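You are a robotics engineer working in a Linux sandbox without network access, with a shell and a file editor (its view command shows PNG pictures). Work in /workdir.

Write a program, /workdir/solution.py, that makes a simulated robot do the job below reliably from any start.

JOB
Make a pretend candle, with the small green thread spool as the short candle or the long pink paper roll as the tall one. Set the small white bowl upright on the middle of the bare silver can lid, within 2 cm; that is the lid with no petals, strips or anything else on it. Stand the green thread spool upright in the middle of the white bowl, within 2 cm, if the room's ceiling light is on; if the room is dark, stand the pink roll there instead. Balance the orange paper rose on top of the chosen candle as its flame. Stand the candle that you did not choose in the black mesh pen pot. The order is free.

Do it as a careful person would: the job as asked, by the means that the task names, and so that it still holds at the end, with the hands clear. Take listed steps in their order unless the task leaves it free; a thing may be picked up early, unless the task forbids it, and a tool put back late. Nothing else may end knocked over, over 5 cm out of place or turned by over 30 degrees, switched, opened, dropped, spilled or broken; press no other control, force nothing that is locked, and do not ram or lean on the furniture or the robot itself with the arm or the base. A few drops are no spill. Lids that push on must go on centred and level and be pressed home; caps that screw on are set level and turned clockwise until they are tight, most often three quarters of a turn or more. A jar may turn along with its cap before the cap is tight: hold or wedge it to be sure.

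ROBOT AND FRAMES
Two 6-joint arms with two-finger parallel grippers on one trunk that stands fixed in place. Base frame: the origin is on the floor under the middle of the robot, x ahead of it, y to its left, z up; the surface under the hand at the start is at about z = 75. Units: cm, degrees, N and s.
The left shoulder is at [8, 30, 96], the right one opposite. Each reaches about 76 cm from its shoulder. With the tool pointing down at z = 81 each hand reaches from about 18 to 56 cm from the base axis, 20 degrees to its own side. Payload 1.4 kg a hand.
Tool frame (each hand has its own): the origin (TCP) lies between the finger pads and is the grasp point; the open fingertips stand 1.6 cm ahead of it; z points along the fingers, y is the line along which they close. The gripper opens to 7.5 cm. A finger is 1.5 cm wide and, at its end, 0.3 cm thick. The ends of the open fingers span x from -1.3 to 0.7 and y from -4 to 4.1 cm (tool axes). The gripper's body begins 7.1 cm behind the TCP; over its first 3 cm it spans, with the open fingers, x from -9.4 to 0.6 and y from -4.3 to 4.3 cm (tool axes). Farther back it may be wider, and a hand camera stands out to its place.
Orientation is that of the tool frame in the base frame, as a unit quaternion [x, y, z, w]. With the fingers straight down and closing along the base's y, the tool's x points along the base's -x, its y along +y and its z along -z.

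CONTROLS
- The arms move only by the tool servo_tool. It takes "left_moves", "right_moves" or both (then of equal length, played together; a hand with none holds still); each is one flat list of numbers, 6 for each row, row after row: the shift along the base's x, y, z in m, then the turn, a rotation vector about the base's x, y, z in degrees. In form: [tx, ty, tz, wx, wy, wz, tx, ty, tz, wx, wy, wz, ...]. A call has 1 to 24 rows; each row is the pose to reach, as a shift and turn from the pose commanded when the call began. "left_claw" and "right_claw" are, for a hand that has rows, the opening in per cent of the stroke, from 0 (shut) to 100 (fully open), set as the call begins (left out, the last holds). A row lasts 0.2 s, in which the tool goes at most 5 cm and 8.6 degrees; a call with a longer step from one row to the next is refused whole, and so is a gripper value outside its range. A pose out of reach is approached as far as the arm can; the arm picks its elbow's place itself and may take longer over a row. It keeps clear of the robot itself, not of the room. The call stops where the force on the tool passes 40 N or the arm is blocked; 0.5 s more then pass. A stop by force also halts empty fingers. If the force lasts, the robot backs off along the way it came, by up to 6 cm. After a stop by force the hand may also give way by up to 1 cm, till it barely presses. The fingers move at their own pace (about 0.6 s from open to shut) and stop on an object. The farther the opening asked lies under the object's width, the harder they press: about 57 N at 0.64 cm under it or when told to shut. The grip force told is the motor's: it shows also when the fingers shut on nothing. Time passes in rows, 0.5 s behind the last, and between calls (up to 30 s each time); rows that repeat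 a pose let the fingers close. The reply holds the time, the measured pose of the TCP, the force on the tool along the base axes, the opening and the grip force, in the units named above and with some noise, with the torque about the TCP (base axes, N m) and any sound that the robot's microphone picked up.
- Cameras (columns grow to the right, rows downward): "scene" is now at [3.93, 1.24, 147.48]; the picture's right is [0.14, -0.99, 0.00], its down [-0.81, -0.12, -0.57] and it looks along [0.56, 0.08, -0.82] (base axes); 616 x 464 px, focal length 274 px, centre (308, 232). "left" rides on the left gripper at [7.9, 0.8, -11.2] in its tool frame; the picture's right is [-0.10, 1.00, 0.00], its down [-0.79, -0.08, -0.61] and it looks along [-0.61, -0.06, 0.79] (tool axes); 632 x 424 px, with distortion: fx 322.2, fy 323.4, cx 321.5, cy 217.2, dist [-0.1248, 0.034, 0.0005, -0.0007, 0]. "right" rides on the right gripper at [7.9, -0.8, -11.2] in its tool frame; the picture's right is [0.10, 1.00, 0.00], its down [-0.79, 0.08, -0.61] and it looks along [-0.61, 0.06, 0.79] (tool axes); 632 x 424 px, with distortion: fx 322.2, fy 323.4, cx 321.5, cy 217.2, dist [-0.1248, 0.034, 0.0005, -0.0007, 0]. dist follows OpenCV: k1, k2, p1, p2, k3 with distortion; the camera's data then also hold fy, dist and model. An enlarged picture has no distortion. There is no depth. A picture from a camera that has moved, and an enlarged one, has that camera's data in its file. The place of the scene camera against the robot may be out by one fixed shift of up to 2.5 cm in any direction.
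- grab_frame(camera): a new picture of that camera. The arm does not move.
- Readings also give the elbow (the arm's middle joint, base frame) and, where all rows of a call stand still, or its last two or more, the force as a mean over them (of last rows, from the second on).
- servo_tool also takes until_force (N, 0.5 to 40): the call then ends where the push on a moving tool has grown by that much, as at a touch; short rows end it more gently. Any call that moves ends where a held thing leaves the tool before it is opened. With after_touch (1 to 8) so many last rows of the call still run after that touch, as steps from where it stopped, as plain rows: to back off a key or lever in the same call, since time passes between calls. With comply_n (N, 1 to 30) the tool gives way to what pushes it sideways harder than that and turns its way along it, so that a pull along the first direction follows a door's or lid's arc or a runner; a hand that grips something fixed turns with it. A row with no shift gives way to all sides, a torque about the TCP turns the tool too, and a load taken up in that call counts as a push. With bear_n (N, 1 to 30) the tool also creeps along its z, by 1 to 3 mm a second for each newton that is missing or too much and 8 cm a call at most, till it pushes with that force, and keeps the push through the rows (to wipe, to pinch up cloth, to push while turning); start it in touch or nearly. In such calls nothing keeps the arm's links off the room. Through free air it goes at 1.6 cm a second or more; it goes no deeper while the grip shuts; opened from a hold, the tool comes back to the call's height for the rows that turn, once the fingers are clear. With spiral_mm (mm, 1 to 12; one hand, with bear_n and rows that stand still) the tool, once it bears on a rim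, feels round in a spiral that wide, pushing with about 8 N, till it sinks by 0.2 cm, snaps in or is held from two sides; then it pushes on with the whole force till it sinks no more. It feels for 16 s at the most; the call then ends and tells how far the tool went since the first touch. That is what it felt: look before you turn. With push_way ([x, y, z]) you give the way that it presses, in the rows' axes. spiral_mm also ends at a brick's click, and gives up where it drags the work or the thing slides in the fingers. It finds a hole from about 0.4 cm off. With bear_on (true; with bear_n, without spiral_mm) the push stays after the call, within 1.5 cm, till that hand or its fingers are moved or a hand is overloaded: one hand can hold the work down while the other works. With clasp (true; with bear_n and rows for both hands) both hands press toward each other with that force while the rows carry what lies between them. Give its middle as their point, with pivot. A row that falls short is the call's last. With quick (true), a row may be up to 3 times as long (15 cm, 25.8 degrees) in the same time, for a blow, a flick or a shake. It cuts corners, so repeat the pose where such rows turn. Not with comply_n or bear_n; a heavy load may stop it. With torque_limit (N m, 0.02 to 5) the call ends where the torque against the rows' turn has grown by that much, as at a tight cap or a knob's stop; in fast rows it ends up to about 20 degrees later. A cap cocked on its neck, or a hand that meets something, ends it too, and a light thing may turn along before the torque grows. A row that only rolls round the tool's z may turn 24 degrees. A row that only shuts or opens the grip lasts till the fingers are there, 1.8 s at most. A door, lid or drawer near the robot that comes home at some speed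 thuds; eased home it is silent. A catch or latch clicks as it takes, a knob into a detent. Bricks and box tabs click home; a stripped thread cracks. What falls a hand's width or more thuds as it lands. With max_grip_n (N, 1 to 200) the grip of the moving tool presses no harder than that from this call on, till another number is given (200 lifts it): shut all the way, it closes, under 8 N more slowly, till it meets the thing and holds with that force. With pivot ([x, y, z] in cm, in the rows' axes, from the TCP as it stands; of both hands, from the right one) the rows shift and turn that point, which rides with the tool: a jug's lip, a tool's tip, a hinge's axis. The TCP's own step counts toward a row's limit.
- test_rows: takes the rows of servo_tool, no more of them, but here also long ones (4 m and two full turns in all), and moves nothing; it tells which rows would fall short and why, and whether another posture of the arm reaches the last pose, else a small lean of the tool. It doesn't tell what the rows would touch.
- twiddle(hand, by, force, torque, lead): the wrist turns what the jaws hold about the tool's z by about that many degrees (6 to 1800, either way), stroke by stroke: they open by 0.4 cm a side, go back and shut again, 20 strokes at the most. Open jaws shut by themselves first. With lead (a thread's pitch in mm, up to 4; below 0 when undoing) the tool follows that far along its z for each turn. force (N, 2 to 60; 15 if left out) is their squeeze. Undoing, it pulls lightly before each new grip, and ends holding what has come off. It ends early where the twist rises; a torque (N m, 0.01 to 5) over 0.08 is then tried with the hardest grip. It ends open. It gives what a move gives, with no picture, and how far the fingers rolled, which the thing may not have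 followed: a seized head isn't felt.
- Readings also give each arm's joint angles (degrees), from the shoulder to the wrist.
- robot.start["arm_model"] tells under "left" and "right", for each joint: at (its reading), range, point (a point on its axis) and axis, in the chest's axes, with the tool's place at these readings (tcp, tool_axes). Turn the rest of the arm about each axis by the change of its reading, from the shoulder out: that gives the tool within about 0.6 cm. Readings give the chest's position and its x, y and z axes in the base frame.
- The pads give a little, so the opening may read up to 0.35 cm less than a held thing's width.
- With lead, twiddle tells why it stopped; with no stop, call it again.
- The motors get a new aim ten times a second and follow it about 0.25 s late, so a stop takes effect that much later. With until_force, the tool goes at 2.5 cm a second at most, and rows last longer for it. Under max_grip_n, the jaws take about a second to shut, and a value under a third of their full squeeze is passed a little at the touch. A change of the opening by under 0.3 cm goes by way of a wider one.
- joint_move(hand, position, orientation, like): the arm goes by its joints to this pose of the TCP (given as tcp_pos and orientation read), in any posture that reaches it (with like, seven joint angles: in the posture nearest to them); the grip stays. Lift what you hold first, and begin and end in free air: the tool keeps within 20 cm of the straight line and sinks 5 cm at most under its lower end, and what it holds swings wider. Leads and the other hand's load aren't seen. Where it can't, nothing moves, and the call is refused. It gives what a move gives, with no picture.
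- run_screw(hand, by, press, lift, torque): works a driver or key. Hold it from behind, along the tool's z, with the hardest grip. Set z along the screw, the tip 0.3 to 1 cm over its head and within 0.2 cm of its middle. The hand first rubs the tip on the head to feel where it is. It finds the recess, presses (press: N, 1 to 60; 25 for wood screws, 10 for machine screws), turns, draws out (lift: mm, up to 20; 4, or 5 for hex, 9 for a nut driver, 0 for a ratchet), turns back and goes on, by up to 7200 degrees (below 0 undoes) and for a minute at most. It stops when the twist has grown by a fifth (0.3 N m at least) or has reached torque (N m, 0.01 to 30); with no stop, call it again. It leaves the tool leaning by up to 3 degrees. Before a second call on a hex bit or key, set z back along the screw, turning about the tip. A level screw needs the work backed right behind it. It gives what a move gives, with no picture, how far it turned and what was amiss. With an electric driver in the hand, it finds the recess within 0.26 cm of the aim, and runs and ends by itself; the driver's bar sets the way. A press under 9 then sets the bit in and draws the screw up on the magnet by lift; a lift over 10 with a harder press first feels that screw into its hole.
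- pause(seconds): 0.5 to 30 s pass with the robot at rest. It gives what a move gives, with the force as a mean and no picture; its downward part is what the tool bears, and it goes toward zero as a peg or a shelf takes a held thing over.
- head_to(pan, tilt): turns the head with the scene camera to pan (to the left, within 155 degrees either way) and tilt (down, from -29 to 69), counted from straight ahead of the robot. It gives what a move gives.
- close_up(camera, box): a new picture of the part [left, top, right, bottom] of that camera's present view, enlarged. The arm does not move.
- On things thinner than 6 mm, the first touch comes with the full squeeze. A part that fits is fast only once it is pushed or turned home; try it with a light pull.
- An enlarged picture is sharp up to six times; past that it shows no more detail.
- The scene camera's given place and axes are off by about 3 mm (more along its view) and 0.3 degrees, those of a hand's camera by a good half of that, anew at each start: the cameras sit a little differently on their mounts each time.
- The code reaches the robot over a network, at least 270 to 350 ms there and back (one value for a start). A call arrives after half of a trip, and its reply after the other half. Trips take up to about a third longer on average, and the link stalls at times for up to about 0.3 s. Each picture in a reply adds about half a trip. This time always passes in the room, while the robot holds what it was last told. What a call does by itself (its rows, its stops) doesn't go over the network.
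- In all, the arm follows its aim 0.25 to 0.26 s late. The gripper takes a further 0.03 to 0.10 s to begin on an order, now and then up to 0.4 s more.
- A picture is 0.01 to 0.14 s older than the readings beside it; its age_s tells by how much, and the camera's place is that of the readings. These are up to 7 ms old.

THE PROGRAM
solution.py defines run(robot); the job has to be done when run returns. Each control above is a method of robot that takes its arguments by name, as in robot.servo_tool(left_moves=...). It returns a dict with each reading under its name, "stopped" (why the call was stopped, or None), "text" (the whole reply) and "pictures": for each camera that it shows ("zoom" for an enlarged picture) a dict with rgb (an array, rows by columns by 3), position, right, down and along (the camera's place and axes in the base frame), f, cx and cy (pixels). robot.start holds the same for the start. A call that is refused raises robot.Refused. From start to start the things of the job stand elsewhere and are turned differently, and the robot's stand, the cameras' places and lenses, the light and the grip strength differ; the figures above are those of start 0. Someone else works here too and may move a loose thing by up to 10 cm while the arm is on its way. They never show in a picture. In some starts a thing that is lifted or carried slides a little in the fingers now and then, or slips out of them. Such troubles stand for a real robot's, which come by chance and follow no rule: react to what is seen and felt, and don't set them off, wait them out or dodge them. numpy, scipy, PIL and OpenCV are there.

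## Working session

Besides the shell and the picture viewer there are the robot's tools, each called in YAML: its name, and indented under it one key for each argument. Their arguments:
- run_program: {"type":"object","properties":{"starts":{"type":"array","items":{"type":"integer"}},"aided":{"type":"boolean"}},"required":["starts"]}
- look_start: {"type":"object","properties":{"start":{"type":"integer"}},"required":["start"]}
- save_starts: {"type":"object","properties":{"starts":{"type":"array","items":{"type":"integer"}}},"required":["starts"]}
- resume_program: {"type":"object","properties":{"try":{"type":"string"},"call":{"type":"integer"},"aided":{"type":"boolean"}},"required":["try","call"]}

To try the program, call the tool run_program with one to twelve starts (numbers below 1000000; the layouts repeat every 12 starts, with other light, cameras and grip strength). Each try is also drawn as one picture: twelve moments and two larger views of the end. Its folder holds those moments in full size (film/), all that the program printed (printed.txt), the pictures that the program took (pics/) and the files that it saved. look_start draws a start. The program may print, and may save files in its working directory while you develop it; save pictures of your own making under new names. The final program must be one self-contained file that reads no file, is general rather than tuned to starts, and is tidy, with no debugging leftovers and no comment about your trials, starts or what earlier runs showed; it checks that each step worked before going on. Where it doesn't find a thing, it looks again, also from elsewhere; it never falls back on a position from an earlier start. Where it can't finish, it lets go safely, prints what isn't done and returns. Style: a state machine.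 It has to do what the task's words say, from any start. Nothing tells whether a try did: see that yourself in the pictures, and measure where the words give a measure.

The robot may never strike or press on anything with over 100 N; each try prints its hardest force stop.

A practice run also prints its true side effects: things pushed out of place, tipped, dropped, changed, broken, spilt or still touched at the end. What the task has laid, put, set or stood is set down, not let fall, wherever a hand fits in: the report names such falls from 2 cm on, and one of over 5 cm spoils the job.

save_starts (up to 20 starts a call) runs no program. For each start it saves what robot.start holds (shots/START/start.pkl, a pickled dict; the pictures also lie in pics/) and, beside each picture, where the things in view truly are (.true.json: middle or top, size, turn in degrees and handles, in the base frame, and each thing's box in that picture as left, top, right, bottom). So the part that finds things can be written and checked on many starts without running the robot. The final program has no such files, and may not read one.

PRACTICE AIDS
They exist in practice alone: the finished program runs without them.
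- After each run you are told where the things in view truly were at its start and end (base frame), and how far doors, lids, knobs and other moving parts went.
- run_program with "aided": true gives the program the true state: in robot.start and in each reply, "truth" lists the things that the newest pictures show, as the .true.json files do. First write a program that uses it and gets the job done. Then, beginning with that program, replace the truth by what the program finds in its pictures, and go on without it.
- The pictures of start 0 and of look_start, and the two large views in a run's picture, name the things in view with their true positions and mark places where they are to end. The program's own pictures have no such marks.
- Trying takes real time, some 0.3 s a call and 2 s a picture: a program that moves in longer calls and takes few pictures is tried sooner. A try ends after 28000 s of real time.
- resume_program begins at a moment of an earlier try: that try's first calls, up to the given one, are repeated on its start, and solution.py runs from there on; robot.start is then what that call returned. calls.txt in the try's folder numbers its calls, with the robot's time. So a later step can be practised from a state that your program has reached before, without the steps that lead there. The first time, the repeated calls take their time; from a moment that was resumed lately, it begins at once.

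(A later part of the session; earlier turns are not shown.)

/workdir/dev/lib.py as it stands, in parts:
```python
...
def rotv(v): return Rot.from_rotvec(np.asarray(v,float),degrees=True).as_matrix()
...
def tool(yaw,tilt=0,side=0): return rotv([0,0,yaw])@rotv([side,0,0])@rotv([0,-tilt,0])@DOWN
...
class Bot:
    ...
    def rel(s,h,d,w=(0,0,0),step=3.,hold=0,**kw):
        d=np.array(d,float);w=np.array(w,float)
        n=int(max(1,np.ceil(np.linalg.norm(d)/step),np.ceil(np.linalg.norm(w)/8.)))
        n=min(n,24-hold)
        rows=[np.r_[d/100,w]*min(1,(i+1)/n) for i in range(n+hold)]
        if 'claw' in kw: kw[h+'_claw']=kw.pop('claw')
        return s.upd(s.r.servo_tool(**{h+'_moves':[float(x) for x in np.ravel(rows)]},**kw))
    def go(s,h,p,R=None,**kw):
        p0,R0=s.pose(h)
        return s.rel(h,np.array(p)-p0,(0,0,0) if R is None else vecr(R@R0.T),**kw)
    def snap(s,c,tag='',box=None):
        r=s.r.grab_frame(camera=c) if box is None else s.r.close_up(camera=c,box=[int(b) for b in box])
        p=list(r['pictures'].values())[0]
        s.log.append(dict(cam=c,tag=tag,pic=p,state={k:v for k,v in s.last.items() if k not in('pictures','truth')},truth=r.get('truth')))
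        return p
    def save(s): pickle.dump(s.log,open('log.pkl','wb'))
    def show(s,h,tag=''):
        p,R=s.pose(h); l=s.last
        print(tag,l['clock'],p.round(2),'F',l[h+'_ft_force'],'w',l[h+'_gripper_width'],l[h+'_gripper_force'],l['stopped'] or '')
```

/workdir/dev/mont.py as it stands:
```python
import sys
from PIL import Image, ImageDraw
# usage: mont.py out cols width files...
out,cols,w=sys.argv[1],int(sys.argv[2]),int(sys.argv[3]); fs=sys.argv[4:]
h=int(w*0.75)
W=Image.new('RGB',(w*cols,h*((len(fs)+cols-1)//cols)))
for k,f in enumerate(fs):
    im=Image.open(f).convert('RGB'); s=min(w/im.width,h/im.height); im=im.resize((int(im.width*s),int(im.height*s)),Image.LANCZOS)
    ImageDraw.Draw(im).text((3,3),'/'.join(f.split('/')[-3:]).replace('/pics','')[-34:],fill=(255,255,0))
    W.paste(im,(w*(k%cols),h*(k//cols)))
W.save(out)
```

run_program:
  starts: [0,12,24]
  aided: true

```text
start 0: the program ran to its end; ended at 51 s after 41 calls; force stops 0; side effects: none; picture: runs/006_start0/film.png
truly, at the start (base frame, cm): bowl middle [44.2, 21.2, 76.9], turned -67.0 degrees; bare can lid middle [49.7, 6.2, 75.1], turned 176.0 degrees; thread spool middle [37.5, 8.9, 77.1], turned 36.0 degrees; bead bowl top [44.2, 21.2, 75.7], turned -67.0 degrees; paper rose middle [55.6, -3.0, 76.2], turned -34.0 degrees; paper roll middle [41.4, -7.6, 76.1], turned 39.0 degrees; pen pot middle [50.8, -26.4, 79.9], turned -47.0 degrees; water bowl middle [44.0, 56.0, 77.8], turned -90.0 degrees; paper sheet middle [72.0, -27.0, 75.1]; glue gun middle [77.1, 40.4, 83.8], turned 10.0 degrees; battery pack middle [75.0, 40.0, 76.1], turned 10.0 degrees; sponge middle [62.5, 60.0, 76.6]; paper sheet middle [73.3, -9.9, 75.0]; paper scrap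 middle [77.4, 15.0, 79.0]; wiping cloth middle [79.9, 20.3, 75.1]; paper scrap middle [79.2, 12.5, 79.0]
truly, at the end (base frame, cm): bowl middle [44.2, 21.2, 76.9], turned -67.0 degrees; bare can lid middle [49.7, 6.2, 75.1], turned 176.0 degrees; thread spool middle [37.5, 8.9, 77.1], turned 36.0 degrees; bead bowl top [44.2, 21.2, 75.7], turned -67.0 degrees; paper rose middle [55.6, -3.0, 76.2], turned -34.0 degrees; paper roll middle [41.4, -7.6, 76.1], turned 39.0 degrees; water bowl middle [44.0, 56.0, 77.8], turned -90.0 degrees; paper sheet middle [73.3, -9.9, 75.0]; hot glue stick middle [68.1, 38.8, 88.4], slid to 0.0 (shut 0.0, open 4.4); sponge middle [62.5, 60.0, 76.6]; tassel stand middle [82.2, 11.7, 83.8], turned -90.0 degrees; paper sheet middle [72.0, -27.0, 75.1]; glue gun middle [77.1, 40.4, 83.8], turned 10.0 degrees; can lid with two petals middle [81.0, -16.9, 79.1], turned -90.0 degrees; pencil middle [84.7, -4.0, 79.3], turned 68.0 degrees; paper petal middle [84.4, -14.4, 80.1]
truly, parts that move: hot glue stick slides from 0 (shut) to 44 (open) mm: 0 at the start, 0 to 0 on the way, 0 at the end; glue gun switch slides from 0 (shut) to 12 (open) mm: 0 at the start, 0 to 0 on the way, 0 at the end; glue gun trigger slides from 0 (shut) to 10 (open) mm: -0 at the start, -0 to -0 on the way, -0 at the end
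left (40, 25, 95) 0 0 err [-0.16  0.43 -0.53] [ 0.1  0.6 -0.1] [-2.6, 1.0, -2.0] [6.8, 26.0, 0.0, 80.6, 74.0, 90.0, 6.7] None
left (42, 15, 92) -25 0 err [ 0.08 -0.51  0.9 ] [-0.5 -0.6  0.5] [-8.7, 3.5, -2.3] [23.3, 37.7, 0.0, 65.9, 75.7, 89.9, -1.1] None
left (42, 15, 86) -25 0 err [ 0.35 -0.29  0.13] [-0.3 -0.4 -0.3] [4.3, -1.8, 1.0] [23.0, 40.4, 0.0, 76.9, 62.2, 89.9, -2.3] None
left (42, 15, 92) -25 0 err [-0.52  0.15 -1.1 ] [ 0.5  1.4 -0.3] [-5.3, 2.1, -2.6] [23.0, 38.3, 0.0, 69.9, 73.4, 90.0, -2.3] None
left (47, 10, 90) -25 15 err [0.18 0.29 0.36] [-0.1 -0.5  0.3] [6.8, -2.5, 2.0] [25.6, 38.2, 0.0, 70.2, 56.1, 90.3, 0.9] None
left (50, 6, 90) -25 25 err [-0.16  0.15  0.58] [-0.2  0.1 -0.2] [-6.1, 4.7, -1.0] [28.7, 39.0, 0.0, 70.0, 46.1, 91.2, 3.1] None
left (50, 6, 84) -25 25 err [ 0.48 -0.22  0.38] [-0.2 -0.9 -0.1] [-0.3, 0.6, 2.8] [28.9, 43.0, 0.0, 77.8, 33.3, 91.8, 3.3] None
left (42, 12, 92) -70 0 err [-0.31  0.13 -1.37] [1.  0.7 0.9] [7.5, -2.6, -1.8] [30.7, 39.0, 0.0, 69.3, 72.9, 90.5, -38.3] None
left (42, 12, 92) 30 0 err [-0.04 -0.28  0.2 ] [ 1.   0.6 -1.3] [8.1, -3.9, 1.4] [22.4, 37.7, 0.0, 67.6, 75.6, 90.8, 51.1] None
left (42, 12, 92) 70 0 err [0.02 0.09 0.12] [ 0.7 -0.2  0. ] [3.7, -2.0, 1.3] [20.5, 29.3, 0.0, 80.9, 69.8, 90.7, 90.5] None
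left (42, 15, 92) -25 0 err [0.16 0.31 0.55] [-0.4  0.1  1.1] [-3.7, 2.3, -1.2] [22.1, 37.8, 0.0, 66.6, 75.6, 89.5, -1.8] None
left (35, 40, 100) 0 0 err [-0.04 -0.16 -0.61] [-0.1  0.6 -0.3] [1.8, 0.5, -0.8] [-16.3, 17.4, 0.0, 81.4, 81.8, 90.1, -16.7] None
right (40, -10, 97) 20 0 err [-0.13  0.01  0.68] [ 0.4 -0.8  0.2] [-10.4, -5.0, -5.1] [29.5, 39.2, 0.0, 52.5, 87.5, 90.0, 9.3] None
right (42, 0, 92) 35 0 err [-1.57 -6.75  3.62] [  0.6  -0.7 -10.2] [-5.8, -3.3, -2.1] [33.1, 45.6, 0.0, 46.2, 87.3, 89.9, 8.3] None
right (42, 0, 86) 35 0 err [ 0.06 -0.1   0.16] [-0.1  0.1 -0.2] [-9.4, -8.6, -0.3] [39.3, 67.3, 0.0, 27.4, 85.4, 90.1, 4.5] None
right (52, 0, 90) 35 25 err [-0.12 -0.08 -0.94] [-1.1  0.8  0.4] [-2.8, -1.4, -0.8] [33.1, 56.5, 0.0, 42.1, 57.6, 89.4, -2.2] None
right (42, 0, 92) 80 0 err [ 2.84 -0.15 -0.12] [  7.3  -4.4 -12.8] [-3.6, -3.9, -0.5] [39.3, 63.6, 0.0, 20.2, 87.9, 88.0, -27.7] None
right (42, 0, 92) -10 0 err [ 2.03 -0.14 -0.29] [ 2.3 -7.5 66. ] [-2.6, -1.4, -0.3] [39.2, 64.0, 0.0, 20.0, 88.7, 88.6, -16.8] None
right (42, 0, 92) 35 0 err [ 1.48 -0.34 -1.3 ] [ 3.4 -4.3 17.5] [-2.1, -1.1, -1.7] [39.3, 63.3, 0.0, 24.0, 87.3, 89.2, -13.2] None

start 12: the program ran to its end; ended at 54 s after 41 calls; force stops 0; side effects: none; picture: runs/006_start12/film.png
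truly, at the start (base frame, cm): bowl middle [44.2, 21.2, 76.9], turned -67.0 degrees; bare can lid middle [49.7, 6.2, 75.1], turned 176.0 degrees; thread spool middle [37.5, 8.9, 77.1], turned 36.0 degrees; bead bowl top [44.2, 21.2, 75.7], turned -67.0 degrees; paper rose middle [55.6, -3.0, 76.2], turned -34.0 degrees; paper roll middle [41.4, -7.6, 76.1], turned 39.0 degrees; pen pot middle [50.8, -26.4, 79.9], turned -47.0 degrees; water bowl middle [44.0, 56.0, 77.8], turned -90.0 degrees; paper sheet middle [72.0, -27.0, 75.1]; glue gun middle [77.1, 40.4, 83.8], turned 10.0 degrees; battery pack middle [75.0, 40.0, 76.1], turned 10.0 degrees; sponge middle [62.5, 60.0, 76.6]; paper sheet middle [73.3, -9.9, 75.0]; paper scrap middle [77.4, 15.0, 79.0]; wiping cloth middle [79.9, 20.3, 75.1]; paper scrap middle [79.2, 12.5, 79.0]
truly, at the end (base frame, cm): bowl middle [44.2, 21.2, 76.9], turned -67.0 degrees; bare can lid middle [49.7, 6.2, 75.1], turned 176.0 degrees; thread spool middle [37.5, 8.9, 77.1], turned 36.0 degrees; bead bowl top [44.2, 21.2, 75.7], turned -67.0 degrees; paper rose middle [55.6, -3.0, 76.2], turned -34.0 degrees; paper roll middle [41.4, -7.6, 76.1], turned 39.0 degrees; water bowl middle [44.0, 56.0, 77.8], turned -90.0 degrees; paper sheet middle [73.3, -9.9, 75.0]; tassel stand middle [82.2, 11.7, 83.8], turned -90.0 degrees; sponge middle [62.5, 60.0, 76.6]; paper sheet middle [72.0, -27.0, 75.1]; can lid with two petals middle [81.0, -16.9, 79.1], turned -90.0 degrees; pencil middle [84.7, -4.0, 79.3], turned 68.0 degrees; glue gun middle [77.1, 40.4, 83.8], turned 10.0 degrees; paper petal middle [84.4, -14.4, 80.1]; wiping cloth middle [79.9, 20.3, 75.1]
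truly, parts that move: hot glue stick slides from 0 (shut) to 44 (open) mm: 0 at the start, 0 to 0 on the way, 0 at the end; glue gun switch slides from 0 (shut) to 12 (open) mm: 0 at the start, 0 to 0 on the way, 0 at the end; glue gun trigger slides from 0 (shut) to 10 (open) mm: -0 at the start, -0 to -0 on the way, -0 at the end
left (40, 25, 95) 0 0 err [-0.14  0.1  -0.6 ] [0.  0.8 0. ] [-5.3, 1.4, -3.4] [7.2, 26.3, 0.0, 80.4, 74.1, 89.9, 7.2] None
left (42, 15, 92) -25 0 err [ 0.16 -0.02  0.82] [-0.6 -1.   0.8] [-5.4, 3.3, -1.8] [22.7, 36.9, 0.0, 67.4, 74.6, 89.9, -1.6] None
left (42, 15, 86) -25 0 err [ 0.12 -0.03  0.3 ] [-0.3 -0.3 -0.3] [0.6, 0.2, 2.5] [22.8, 39.6, 0.0, 77.9, 62.1, 89.9, -2.5] None
left (42, 15, 92) -25 0 err [-0.32  0.05 -1.17] [ 0.6  1.6 -0.3] [-2.2, 1.5, -2.4] [23.0, 39.0, 0.0, 68.8, 73.8, 89.9, -2.3] None
left (47, 10, 90) -25 15 err [0.22 0.13 0.34] [-0.  -0.4 -0.2] [6.3, -2.4, 0.4] [25.8, 38.7, 0.0, 69.5, 56.5, 90.4, 0.5] None
left (50, 6, 90) -25 25 err [ 0.1  -0.09  0.95] [-0.4 -1.  -0.1] [0.3, 0.5, 1.8] [28.9, 38.7, 0.0, 69.9, 45.3, 91.7, 3.4] None
left (50, 6, 84) -25 25 err [ 0.03 -0.1   0.09] [ 0.1 -0.1  0.1] [1.0, 0.6, 3.2] [29.0, 42.9, 0.0, 78.4, 33.8, 91.8, 3.6] None
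left (42, 12, 92) -70 0 err [-0.32  0.16 -1.47] [1.  1.1 0.4] [-0.2, 1.0, -2.3] [30.7, 39.3, 0.0, 68.9, 73.3, 90.3, -38.9] None
left (42, 12, 92) 30 0 err [-0.04 -0.34  0.35] [ 1.4  0.6 -0.6] [-3.2, 2.1, -2.5] [22.6, 37.8, 0.0, 66.9, 76.3, 91.1, 51.9] None
left (42, 12, 92) 70 0 err [0.12 0.13 0.02] [ 0.9 -0.1  0. ] [-1.7, -0.2, -0.3] [20.4, 29.8, 0.0, 80.4, 70.1, 90.9, 90.4] None
left (42, 15, 92) -25 0 err [0.2  0.14 0.61] [-0.7  0.   1. ] [-1.9, 0.3, -1.5] [22.2, 37.8, 0.0, 66.4, 75.5, 89.3, -1.8] None
left (35, 40, 100) 0 0 err [-0.17 -0.15 -0.61] [-0.3  1.1 -0.5] [2.0, -0.1, -0.3] [-16.4, 17.8, 0.0, 81.1, 82.5, 89.9, -17.0] None
right (40, -10, 97) 20 0 err [-0.08 -0.2   0.44] [ 0.5 -0.6  0.3] [-9.6, -5.1, -4.1] [29.3, 38.8, 0.0, 53.6, 86.8, 90.0, 8.9] None
right (42, 0, 92) 35 0 err [-1.3  -6.02  3.14] [ 0.6 -0.7 -9. ] [-6.4, -4.8, -3.1] [33.9, 47.6, 0.0, 43.7, 87.7, 90.0, 7.9] None
right (42, 0, 86) 35 0 err [-0.21 -0.06  0.13] [-0.   0.1 -0.2] [-8.9, -9.2, -1.0] [39.5, 65.9, 0.0, 30.2, 84.0, 90.0, 4.7] None
right (52, 0, 90) 35 25 err [ 0.01  0.15 -1.08] [-0.9  0.5  0.1] [-6.6, -2.6, -2.0] [33.3, 56.8, 0.0, 41.9, 57.2, 89.7, -1.9] None
right (42, 0, 92) 80 0 err [ 3.64 -0.14 -0.14] [  8.4  -5.3 -15.7] [-2.8, -3.9, 1.1] [38.5, 64.8, 0.0, 17.9, 87.5, 88.0, -25.6] None
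right (42, 0, 92) -10 0 err [ 2.78 -0.18 -0.77] [ 2.3 -8.5 63.8] [-2.7, -2.5, -1.0] [38.5, 64.5, 0.0, 20.1, 87.1, 88.7, -15.4] None
right (42, 0, 92) 35 0 err [ 2.23 -0.33 -1.11] [ 4.4 -5.6 15.5] [3.0, 1.4, 0.5] [38.6, 63.7, 0.0, 22.7, 86.7, 89.1, -11.9] None

start 24: the program ran to its end; ended at 50 s after 41 calls; force stops 0; side effects: none; picture: runs/006_start24/film.png
truly, at the start (base frame, cm): bowl middle [44.2, 21.2, 76.9], turned -67.0 degrees; bare can lid middle [49.7, 6.2, 75.1], turned 176.0 degrees; thread spool middle [37.5, 8.9, 77.1], turned 36.0 degrees; bead bowl top [44.2, 21.2, 75.7], turned -67.0 degrees; paper rose middle [55.6, -3.0, 76.2], turned -34.0 degrees; paper roll middle [41.4, -7.6, 76.1], turned 39.0 degrees; pen pot middle [50.8, -26.4, 79.9], turned -47.0 degrees; water bowl middle [44.0, 56.0, 77.8], turned -90.0 degrees; paper sheet middle [72.0, -27.0, 75.1]; glue gun middle [77.1, 40.4, 83.8], turned 10.0 degrees; battery pack middle [75.0, 40.0, 76.1], turned 10.0 degrees; sponge middle [62.5, 60.0, 76.6]; paper sheet middle [73.3, -9.9, 75.0]; paper scrap middle [77.4, 15.0, 79.0]; wiping cloth middle [79.9, 20.3, 75.1]; paper scrap middle [79.2, 12.5, 79.0]
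truly, at the end (base frame, cm): bowl middle [44.2, 21.2, 76.9], turned -67.0 degrees; bare can lid middle [49.7, 6.2, 75.1], turned 176.0 degrees; thread spool middle [37.5, 8.9, 77.1], turned 36.0 degrees; bead bowl top [44.2, 21.2, 75.7], turned -67.0 degrees; paper rose middle [55.6, -3.0, 76.2], turned -34.0 degrees; paper roll middle [41.4, -7.6, 76.1], turned 39.0 degrees; water bowl middle [44.0, 56.0, 77.8], turned -90.0 degrees; paper sheet middle [73.3, -9.9, 75.0]; hot glue stick middle [68.1, 38.8, 88.4], slid to 0.0 (shut 0.0, open 4.4); tassel stand middle [82.2, 11.7, 83.8], turned -90.0 degrees; sponge middle [62.5, 60.0, 76.6]; paper sheet middle [72.0, -27.0, 75.1]; can lid with two petals middle [81.0, -16.9, 79.1], turned -90.0 degrees; pencil middle [84.7, -4.0, 79.3], turned 68.0 degrees; glue gun middle [77.1, 40.4, 83.8], turned 10.0 degrees; paper petal middle [84.4, -14.4, 80.1]
truly, parts that move: hot glue stick slides from 0 (shut) to 44 (open) mm: 0 at the start, 0 to 0 on the way, 0 at the end; glue gun switch slides from 0 (shut) to 12 (open) mm: 0 at the start, 0 to 0 on the way, 0 at the end; glue gun trigger slides from 0 (shut) to 10 (open) mm: -0 at the start, -0 to -0 on the way, -0 at the end
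left (40, 25, 95) 0 0 err [-0.24  0.07 -0.61] [ 0.1  0.6 -0.1] [0.4, 1.3, -2.9] [7.4, 26.0, 0.0, 80.9, 73.8, 90.0, 7.3] None
left (42, 15, 92) -25 0 err [ 0.26 -0.06  0.92] [-0.7 -1.   0.8] [-6.2, 3.7, -2.3] [22.6, 37.1, 0.0, 66.7, 75.0, 89.8, -1.7] None
left (42, 15, 86) -25 0 err [0.07 0.07 0.4 ] [-0.3 -0.2 -0.1] [2.0, 0.0, 2.4] [22.7, 39.5, 0.0, 77.9, 62.3, 89.8, -2.4] None
left (42, 15, 92) -25 0 err [-0.27  0.05 -1.38] [ 0.6  1.9 -0.3] [-1.6, 0.1, -3.0] [22.9, 39.5, 0.0, 68.5, 73.9, 89.9, -2.4] None
left (47, 10, 90) -25 15 err [0.01 0.08 0.32] [ 0.1 -0.2 -0.3] [8.2, -3.9, 0.8] [26.0, 38.4, 0.0, 70.0, 56.4, 90.4, 0.7] None
left (50, 6, 90) -25 25 err [ 0.07 -0.07  0.87] [-0.5 -1.   0.2] [-5.8, 4.4, -0.9] [28.9, 38.5, 0.0, 70.5, 44.8, 91.8, 3.7] None
left (50, 6, 84) -25 25 err [ 0.23 -0.21  0.19] [-0.2 -0.6  0.1] [1.1, 0.6, 2.1] [29.0, 42.9, 0.0, 78.3, 33.3, 91.9, 3.7] None
left (42, 12, 92) -70 0 err [-0.1   0.19 -1.26] [1.1 1.  0.4] [-6.3, 3.2, -2.5] [30.6, 39.5, 0.0, 68.2, 73.7, 90.5, -39.0] None
left (42, 12, 92) 30 0 err [-0.16 -0.18  0.14] [ 1.   0.6 -1. ] [8.0, -3.4, 2.1] [22.3, 37.4, 0.0, 68.2, 75.4, 90.7, 51.3] None
left (42, 12, 92) 70 0 err [0.11 0.07 0.04] [0.8 0.1 0. ] [6.9, -2.4, 1.6] [20.4, 29.9, 0.0, 80.2, 70.4, 90.7, 90.5] None
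left (42, 15, 92) -25 0 err [0.1  0.14 0.65] [-0.5 -0.3  0.8] [-5.2, 3.2, -1.2] [22.4, 37.4, 0.0, 67.0, 75.2, 89.6, -1.8] None
left (35, 40, 100) 0 0 err [ 0.02 -0.18 -0.89] [-0.6  1.4 -0.3] [-0.1, -0.2, -1.5] [-16.5, 18.4, 0.0, 80.9, 82.3, 89.8, -16.8] None
right (40, -10, 97) 20 0 err [-0.2   0.03  0.76] [ 0.5 -1.   0. ] [-9.5, -4.4, -4.7] [29.6, 38.6, 0.0, 53.1, 87.1, 90.0, 9.5] None
right (42, 0, 92) 35 0 err [-1.57 -6.72  3.68] [  0.6  -0.7 -10.4] [-10.4, -6.4, -4.7] [33.1, 45.8, 0.0, 45.7, 87.6, 90.0, 8.6] None
right (42, 0, 86) 35 0 err [ 0.12 -0.06  0.2 ] [-0.1 -0.  -0.1] [-9.4, -7.0, -1.1] [39.3, 68.0, 0.0, 25.9, 86.2, 90.1, 4.3] None
right (52, 0, 90) 35 25 err [-0.25 -0.02 -1.15] [-1.   0.7  0. ] [-2.3, -2.2, -1.9] [33.3, 55.9, 0.0, 43.8, 56.5, 89.6, -1.8] None
right (42, 0, 92) 80 0 err [ 3.71 -0.05 -0.14] [  8.8  -5.4 -15.8] [-1.4, -0.3, -0.2] [38.5, 65.0, 0.0, 17.6, 87.3, 87.9, -25.5] None
right (42, 0, 92) -10 0 err [ 2.92 -0.06 -0.23] [ 2.5 -9.3 63.6] [-2.0, -2.2, 0.3] [38.4, 65.4, 0.0, 16.9, 88.6, 88.7, -15.1] None
right (42, 0, 92) 35 0 err [ 2.25 -0.3  -1.18] [ 4.4 -5.5 15.4] [1.5, 0.3, -0.5] [38.5, 64.2, 0.0, 21.7, 87.1, 89.0, -11.8] None
```

```bash
cd /workdir; cat > dev/pnp.py <<'EOF'
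import sys; sys.path.insert(0,'/workdir/dev')
from lib import *
from scipy.optimize import least_squares
def circ(c,r,n=48):
    a=np.linspace(0,2*np.pi,n,endpoint=False); return np.c_[c[0]+r*np.cos(a),c[1]+r*np.sin(a),np.full(n,c[2])]
def proj(p,X,C=None,M=None):
    C=p['position'] if C is None else C
    M=np.array([p['right'],p['down'],p['along']]) if M is None else M
    d=(X-C)@M.T; x=d[:,0]/d[:,2]; y=d[:,1]/d[:,2]
    if 'dist' in p:
        k1,k2,p1,p2,_=p['dist']; r=x*x+y*y; k=1+k1*r+k2*r*r
        x,y=x*k+2*p1*x*y+p2*(r+2*x*x),y*k+p1*(r+2*y*y)+2*p2*x*y
    return np.c_[p['cx']+p['f']*x,p['cy']+p.get('fy',p['f'])*y]
def shape(t):
    c=np.array(t['centre']); n=t['name']; z0,z1=t['foot_top_z']
    if n=='bowl': return np.r_[circ([*c[:2],z1-.1],4.95),circ([*c[:2],z0],2.8)]
    if n=='bare can lid': return circ(c,4.75)
    if n=='thread spool': return np.r_[circ([*c[:2],z1],1.4),circ([*c[:2],z0],1.4)]
    if n=='pen pot': return np.r_[circ([*c[:2],z1],4),circ([*c[:2],z0],4)]
    if n=='paper roll':
        R=rotv([0,0,t['yaw']]); X=np.r_[circ([0,0,10.2],1.1),circ([0,0,-10.2],1.1)][:,[2,0,1]]; return X@R.T+c
def solve(p,truth,tcp):
    M0=np.array([p['right'],p['down'],p['along']]); H,W=p['rgb'].shape[:2]
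    S=[(shape(t),np.array(t['box'],float),t['name']) for t in truth if 'box' in t and t['name'] in('bowl','bare can lid','thread spool','paper roll','pen pot') and t['tilt']==0]
    S=[s for s in S if s[1].min()>1 and s[1][2]<W-1 and s[1][3]<H-1]
    def res(x):
        Q=rotv(x[3:]); C=tcp+x[:3]+Q@(p['position']-tcp); M=M0@Q.T; r=[]
        for X,b,n in S:
            u=proj(p,X,C,M); r+=list((np.r_[u.min(0),u.max(0)]-b))
        return np.r_[r,x[:3]/2,x[3:]/10]
    s=least_squares(res,np.zeros(6),loss='soft_l1')
    return s.x,len(S),np.sqrt(np.mean(s.fun[:-6]**2)),s.fun
if __name__=='__main__':
  for run in sys.argv[1:]:
    print(run)
    for e in pickle.load(open(run+'/log.pkl','rb')):
        h=e['cam']; st=e['state']; x,n,rms,f=solve(e['pic'],e['truth'],np.array(st[h+'_tcp_pos']))
        R=Rot.from_quat(st[h+'_orientation']).as_matrix()
        print(h,e['tag'].ljust(26),'d',x[:3].round(1),'rot(base)',x[3:].round(1),'rot(tool)',(R.T@x[3:]).round(1),n,round(rms,1))
EOF
python3 dev/pnp.py runs/006_start0 runs/006_start12 runs/006_start24
```

```text
runs/006_start0
left start                      d [0. 0. 0.] rot(base) [0. 0. 0.] rot(tool) [0. 0. 0.] 0 nan
left ((40, 25, 95), 0, 0)       d [0. 0. 0.] rot(base) [0. 0. 0.] rot(tool) [0. 0. 0.] 0 nan
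left ((42, 15, 92), -25, 0)     d [0. 0. 0.] rot(base) [0. 0. 0.] rot(tool) [0. 0. 0.] 0 nan
left ((42, 15, 86), -25, 0)     d [0. 0. 0.] rot(base) [0. 0. 0.] rot(tool) [0. 0. 0.] 0 nan
left ((42, 15, 92), -25, 0)     d [0. 0. 0.] rot(base) [0. 0. 0.] rot(tool) [0. 0. 0.] 0 nan
left ((47, 10, 90), -25, 15)    d [0. 0. 0.] rot(base) [0. 0. 0.] rot(tool) [0. 0. 0.] 0 nan
left ((50, 6, 90), -25, 25)     d [0. 0. 0.] rot(base) [0. 0. 0.] rot(tool) [0. 0. 0.] 0 nan
left ((50, 6, 84), -25, 25)     d [0. 0. 0.] rot(base) [0. 0. 0.] rot(tool) [0. 0. 0.] 0 nan
left ((42, 12, 92), -70, 0)     d [0. 0. 0.] rot(base) [0. 0. 0.] rot(tool) [0. 0. 0.] 0 nan
left ((42, 12, 92), 30, 0)      d [0. 0. 0.] rot(base) [0. 0. 0.] rot(tool) [0. 0. 0.] 0 nan
left ((42, 12, 92), 70, 0)      d [0. 0. 0.] rot(base) [0. 0. 0.] rot(tool) [0. 0. 0.] 0 nan
left ((42, 15, 92), -25, 0)     d [0. 0. 0.] rot(base) [0. 0. 0.] rot(tool) [0. 0. 0.] 0 nan
left ((35, 40, 100), 0, 0)      d [0. 0. 0.] rot(base) [0. 0. 0.] rot(tool) [0. 0. 0.] 0 nan
right ((40, -10, 97), 20, 0)     d [0. 0. 0.] rot(base) [0. 0. 0.] rot(tool) [0. 0. 0.] 0 nan
right ((42, 0, 92), 35, 0)       d [0. 0. 0.] rot(base) [0. 0. 0.] rot(tool) [0. 0. 0.] 0 nan
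right ((42, 0, 86), 35, 0)       d [0. 0. 0.] rot(base) [0. 0. 0.] rot(tool) [0. 0. 0.] 0 nan
right ((52, 0, 90), 35, 25)      d [0. 0. 0.] rot(base) [0. 0. 0.] rot(tool) [0. 0. 0.] 0 nan
right ((42, 0, 92), 80, 0)       d [0. 0. 0.] rot(base) [0. 0. 0.] rot(tool) [0. 0. 0.] 0 nan
right ((42, 0, 92), -10, 0)      d [0. 0. 0.] rot(base) [0. 0. 0.] rot(tool) [0. 0. 0.] 0 nan
right ((42, 0, 92), 35, 0)       d [0. 0. 0.] rot(base) [0. 0. 0.] rot(tool) [0. 0. 0.] 0 nan
runs/006_start12
left start                      d [0. 0. 0.] rot(base) [0. 0. 0.] rot(tool) [0. 0. 0.] 0 nan
left ((40, 25, 95), 0, 0)       d [0. 0. 0.] rot(base) [0. 0. 0.] rot(tool) [0. 0. 0.] 0 nan
left ((42, 15, 92), -25, 0)     d [0. 0. 0.] rot(base) [0. 0. 0.] rot(tool) [0. 0. 0.] 0 nan
left ((42, 15, 86), -25, 0)     d [0. 0. 0.] rot(base) [0. 0. 0.] rot(tool) [0. 0. 0.] 0 nan
left ((42, 15, 92), -25, 0)     d [0. 0. 0.] rot(base) [0. 0. 0.] rot(tool) [0. 0. 0.] 0 nan
left ((47, 10, 90), -25, 15)    d [0. 0. 0.] rot(base) [0. 0. 0.] rot(tool) [0. 0. 0.] 0 nan
left ((50, 6, 90), -25, 25)     d [0. 0. 0.] rot(base) [0. 0. 0.] rot(tool) [0. 0. 0.] 0 nan
left ((50, 6, 84), -25, 25)     d [0. 0. 0.] rot(base) [0. 0. 0.] rot(tool) [0. 0. 0.] 0 nan
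left ((42, 12, 92), -70, 0)     d [0. 0. 0.] rot(base) [0. 0. 0.] rot(tool) [0. 0. 0.] 0 nan
left ((42, 12, 92), 30, 0)      d [0. 0. 0.] rot(base) [0. 0. 0.] rot(tool) [0. 0. 0.] 0 nan
left ((42, 12, 92), 70, 0)      d [0. 0. 0.] rot(base) [0. 0. 0.] rot(tool) [0. 0. 0.] 0 nan
left ((42, 15, 92), -25, 0)     d [0. 0. 0.] rot(base) [0. 0. 0.] rot(tool) [0. 0. 0.] 0 nan
left ((35, 40, 100), 0, 0)      d [0. 0. 0.] rot(base) [0. 0. 0.] rot(tool) [0. 0. 0.] 0 nan
right ((40, -10, 97), 20, 0)     d [0. 0. 0.] rot(base) [0. 0. 0.] rot(tool) [0. 0. 0.] 0 nan
right ((42, 0, 92), 35, 0)       d [0. 0. 0.] rot(base) [0. 0. 0.] rot(tool) [0. 0. 0.] 0 nan
right ((42, 0, 86), 35, 0)       d [0. 0. 0.] rot(base) [0. 0. 0.] rot(tool) [0. 0. 0.] 0 nan
right ((52, 0, 90), 35, 25)      d [0. 0. 0.] rot(base) [0. 0. 0.] rot(tool) [0. 0. 0.] 0 nan
right ((42, 0, 92), 80, 0)       d [0. 0. 0.] rot(base) [0. 0. 0.] rot(tool) [0. 0. 0.] 0 nan
right ((42, 0, 92), -10, 0)      d [0. 0. 0.] rot(base) [0. 0. 0.] rot(tool) [0. 0. 0.] 0 nan
right ((42, 0, 92), 35, 0)       d [0. 0. 0.] rot(base) [0. 0. 0.] rot(tool) [0. 0. 0.] 0 nan
runs/006_start24
left start                      d [0. 0. 0.] rot(base) [0. 0. 0.] rot(tool) [0. 0. 0.] 0 nan
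left ((40, 25, 95), 0, 0)       d [0. 0. 0.] rot(base) [0. 0. 0.] rot(tool) [0. 0. 0.] 0 nan
left ((42, 15, 92), -25, 0)     d [0. 0. 0.] rot(base) [0. 0. 0.] rot(tool) [0. 0. 0.] 0 nan
left ((42, 15, 86), -25, 0)     d [0. 0. 0.] rot(base) [0. 0. 0.] rot(tool) [0. 0. 0.] 0 nan
left ((42, 15, 92), -25, 0)     d [0. 0. 0.] rot(base) [0. 0. 0.] rot(tool) [0. 0. 0.] 0 nan
left ((47, 10, 90), -25, 15)    d [0. 0. 0.] rot(base) [0. 0. 0.] rot(tool) [0. 0. 0.] 0 nan
left ((50, 6, 90), -25, 25)     d [0. 0. 0.] rot(base) [0. 0. 0.] rot(tool) [0. 0. 0.] 0 nan
left ((50, 6, 84), -25, 25)     d [0. 0. 0.] rot(base) [0. 0. 0.] rot(tool) [0. 0. 0.] 0 nan
left ((42, 12, 92), -70, 0)     d [0. 0. 0.] rot(base) [0. 0. 0.] rot(tool) [0. 0. 0.] 0 nan
left ((42, 12, 92), 30, 0)      d [0. 0. 0.] rot(base) [0. 0. 0.] rot(tool) [0. 0. 0.] 0 nan
left ((42, 12, 92), 70, 0)      d [0. 0. 0.] rot(base) [0. 0. 0.] rot(tool) [0. 0. 0.] 0 nan
left ((42, 15, 92), -25, 0)     d [0. 0. 0.] rot(base) [0. 0. 0.] rot(tool) [0. 0. 0.] 0 nan
left ((35, 40, 100), 0, 0)      d [0. 0. 0.] rot(base) [0. 0. 0.] rot(tool) [0. 0. 0.] 0 nan
right ((40, -10, 97), 20, 0)     d [0. 0. 0.] rot(base) [0. 0. 0.] rot(tool) [0. 0. 0.] 0 nan
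right ((42, 0, 92), 35, 0)       d [0. 0. 0.] rot(base) [0. 0. 0.] rot(tool) [0. 0. 0.] 0 nan
right ((42, 0, 86), 35, 0)       d [0. 0. 0.] rot(base) [0. 0. 0.] rot(tool) [0. 0. 0.] 0 nan
right ((52, 0, 90), 35, 25)      d [0. 0. 0.] rot(base) [0. 0. 0.] rot(tool) [0. 0. 0.] 0 nan
right ((42, 0, 92), 80, 0)       d [0. 0. 0.] rot(base) [0. 0. 0.] rot(tool) [0. 0. 0.] 0 nan
right ((42, 0, 92), -10, 0)      d [0. 0. 0.] rot(base) [0. 0. 0.] rot(tool) [0. 0. 0.] 0 nan
right ((42, 0, 92), 35, 0)       d [0. 0. 0.] rot(base) [0. 0. 0.] rot(tool) [0. 0. 0.] 0 nan
numpy/_core/fromnumeric.py:3860: RuntimeWarning: Mean of empty slice.
  return _methods._mean(a, axis=axis, dtype=dtype,
numpy/_core/_methods.py:144: RuntimeWarning: invalid value encountered in scalar divide
  ret = ret.dtype.type(ret / rcount)
```

```bash
cd /workdir; cat > dev/t1.py <<'EOF'
import sys; sys.path.insert(0,'/workdir/dev')
from pnp import *
import json,os
for s in sorted(map(int,os.listdir('shots')))[:16]:
    d=pickle.load(open(f'shots/{s}/start.pkl','rb')); o=str(s)
    p=d['pictures']['scene']; T=json.load(open(f'shots/{s}/pics/000_scene.true.json'))['things']
    E=[]
    for t in T:
        if t['name'] in('bowl','bare can lid','thread spool','paper roll','pen pot') and 'box' in t:
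            u=proj(p,shape(t)); e=np.r_[u.min(0),u.max(0)]-t['box']; E.append([(e[0]+e[2])/2,(e[1]+e[3])/2])
    o+=f' scene px {np.mean(E,0).round(1)}'
    for h in('left','right'):
        x,n,rms,f=solve(d['pictures'][h],json.load(open(f'shots/{s}/pics/000_{h}.true.json'))['things'],np.array(d[h+'_tcp_pos']))
        if n>1:o+=f' | {h} {x.round(1)} {n} {rms:.1f}'
    print(o)
EOF
python3 dev/t1.py 2>/dev/null
```

```text
0 scene px [5.1 1.1] | left [ 0.3 -0.1  0.3  0.6  0.2 -0. ] 3 0.8 | right [-0.7  1.  -0.8 -1.2 -4.9 -1.6] 2 4.3
1 scene px [4.3 1.2] | left [ 0.4  0.1  0.6 -0.3  2.9  2.3] 3 1.5
2 scene px [-3.7 -5.4] | left [-0.4  0.9  0.2 -2.7 -2.2  1.4] 2 0.9 | right [ 0.5 -0.3 -0.1  1.7  0.2 -5.6] 2 0.9
3 scene px [ 1.3 -4.3] | left [-0.1  0.  -0.2 -0.3  0.6  0.4] 3 1.3
4 scene px [6.7 3.6] | left [ 0.3  0.4 -0.3 -0.3  2.  -3.9] 2 1.4
5 scene px [ 3.4 -6.3] | left [ 0.1  0.  -0.4  0.8 -2.   0.4] 2 0.8
6 scene px [1.5 2.1] | left [ 0.4  0.3 -0.3  0.4  0.4 -1.5] 2 0.8
7 scene px [-5.4  0.9] | left [-0.2 -1.   0.4  3.1 -0.   1.6] 2 1.2
8 scene px [-0.9 -5.2] | left [ 0.3  0.2  0.8 -3.4  5.5  0.7] 2 1.6
9 scene px [ 2.1 -4.5]
10 scene px [-0.8 -0.9] | left [ 0.2  0.1 -1.   0.1  2.1 -5.4] 2 0.6
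11 scene px [-2.5  2.3] | left [ 0.3  0.6 -0.2 -1.9 -0.6 -1. ] 2 0.5
12 scene px [-4.3 -0.7] | left [ 0.7 -0.2 -0.1 -0.1  0.2 -0.2] 3 0.9 | right [-1.4  1.2 -0.7 -1.6 -5.6 -2. ] 2 4.3
13 scene px [-0.5 -2.9] | left [ 0.5 -0.4  0.2 -0.1  2.8  2.7] 3 2.0
14 scene px [-3.6 -3.2] | left [-0.6  0.7  0.5 -2.2 -1.8  0.6] 2 0.4 | right [ 0.3 -0.2  0.2  1.3  0.1 -6.2] 2 0.9
15 scene px [-1.4  1.6] | left [ 0.6  0.  -0.5 -0.2  1.7  0.9] 2 0.9
```

```bash
cd /workdir; cat > solution.py <<'EOF'
import sys; sys.path.insert(0,'/workdir/dev')
from lib import *
from pnp import proj
def run(robot):
    b=Bot(robot)
    robot.head_to(pan=0,tilt=58)
    b.rel('right',[-5,-8,12])
    def zoom(cam,X,half,tag):
        p=b.snap(cam,'full'); u,v=proj(p,np.array([X],float))[0]
        H,W=p['rgb'].shape[:2]; hv=half*H/W
        u=np.clip(u,half,W-half); v=np.clip(v,hv,H-hv)
        b.snap(cam,tag,[u-half,v-hv,u+half,v+hv])
    b.go('left',(39,27,90),tool(-45,45)); b.go('left',(39,27,81.5),tool(-45,48)); b.show('left')
    zoom('left',(44.2,21.2,77),130,'bowl')
    b.go('left',(39,27,90),tool(-45,45)); b.go('left',(46,3,90),tool(-30,45)); b.go('left',(50,1,85),tool(-30,48)); b.show('left')
    zoom('left',(55.6,-3,76),70,'rose')
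    b.go('left',(46,3,95),tool(-30,45))
    b.go('left',(35,16,95),tool(-70,30)); b.go('left',(35.5,14,82),tool(-70,45));b.show('left')
    zoom('left',(37.5,8.9,77),80,'spool')
    b.go('left',(35,16,95),tool(-45,30))
    # gripper seen by the other hand
    b.go('left',(35,10,100),tool(0,0)); b.show('left')
    b.go('right',(36,-20,104),tool(45,30)); b.go('right',(37,-10,104),tool(80,50)); b.show('right')
    b.snap('right','side')
    b.go('left',(35,14,100),tool(-90,0)); b.show('left')
    b.snap('right','front')
    b.rel('left',[0,0,0],claw=30,hold=3)
    b.snap('right','front30'); b.snap('left','w30')
    b.rel('left',[0,0,0],claw=0,hold=3)
    b.snap('right','front0'); b.snap('left','w0')
    zoom('scene',(35,12,110),120,'scene')
    b.save()
EOF
```

```text
(no output)
```

run_program:
  starts: [0]

```text
start 0: the program ran to its end; ended at 42 s after 31 calls; force stops 0; side effects: none; picture: runs/007_start0/film.png
truly, at the start (base frame, cm): bowl middle [44.2, 21.2, 76.9], turned -67.0 degrees; bare can lid middle [49.7, 6.2, 75.1], turned 176.0 degrees; thread spool middle [37.5, 8.9, 77.1], turned 36.0 degrees; bead bowl top [44.2, 21.2, 75.7], turned -67.0 degrees; paper rose middle [55.6, -3.0, 76.2], turned -34.0 degrees; paper roll middle [41.4, -7.6, 76.1], turned 39.0 degrees; pen pot middle [50.8, -26.4, 79.9], turned -47.0 degrees; water bowl middle [44.0, 56.0, 77.8], turned -90.0 degrees; paper sheet middle [72.0, -27.0, 75.1]; glue gun middle [77.1, 40.4, 83.8], turned 10.0 degrees; battery pack middle [75.0, 40.0, 76.1], turned 10.0 degrees; sponge middle [62.5, 60.0, 76.6]; paper sheet middle [73.3, -9.9, 75.0]; paper scrap middle [77.4, 15.0, 79.0]; wiping cloth middle [79.9, 20.3, 75.1]; paper scrap middle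 [79.2, 12.5, 79.0]
truly, at the end (base frame, cm): bowl middle [44.2, 21.2, 76.9], turned -67.0 degrees; bare can lid middle [49.7, 6.2, 75.1], turned 176.0 degrees; thread spool middle [37.5, 8.9, 77.1], turned 36.0 degrees; bead bowl top [44.2, 21.2, 75.7], turned -67.0 degrees; paper rose middle [55.6, -3.0, 76.2], turned -34.0 degrees; paper roll middle [41.4, -7.6, 76.1], turned 39.0 degrees; pen pot middle [50.8, -26.4, 79.9], turned -47.0 degrees; hot glue stick middle [68.1, 38.8, 88.4], slid to 0.0 (shut 0.0, open 4.4)
truly, parts that move: hot glue stick slides from 0 (shut) to 44 (open) mm: 0 at the start, 0 to 0 on the way, 0 at the end
 7.6 [39.26 26.98 81.91] F [2.2, 0.4, 1.2] w 7.49 0.0 
 14.2 [49.52  1.06 84.87] F [-4.7, 2.5, 1.4] w 7.49 0.1 
 21.2 [35.26 14.18 82.35] F [0.3, -0.2, 2.1] w 7.49 0.0 
 26.4 [ 35.     9.98 100.46] F [-7.0, 4.2, -4.2] w 7.49 0.0 
 30.7 [ 36.81 -10.16 104.31] F [-0.6, -0.4, -0.1] w 7.49 0.0 
 34.6 [35.18 13.96 99.61] F [6.5, -4.6, 3.7] w 7.49 0.1
```

```bash
cd /workdir; python3 -c "
import pickle
from PIL import Image
L=pickle.load(open('runs/007_start0/log.pkl','rb'))
for e in L:
    if e['tag']!='full': Image.fromarray(e['pic']['rgb']).save(f'pics/g_{e[\"tag\"]}.png')
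"; python3 dev/mont.py pics/a.png 3 632 pics/g_{bowl,rose,spool,side,front,front0,w30,w0,scene}.png
```

```text
(no output)
```

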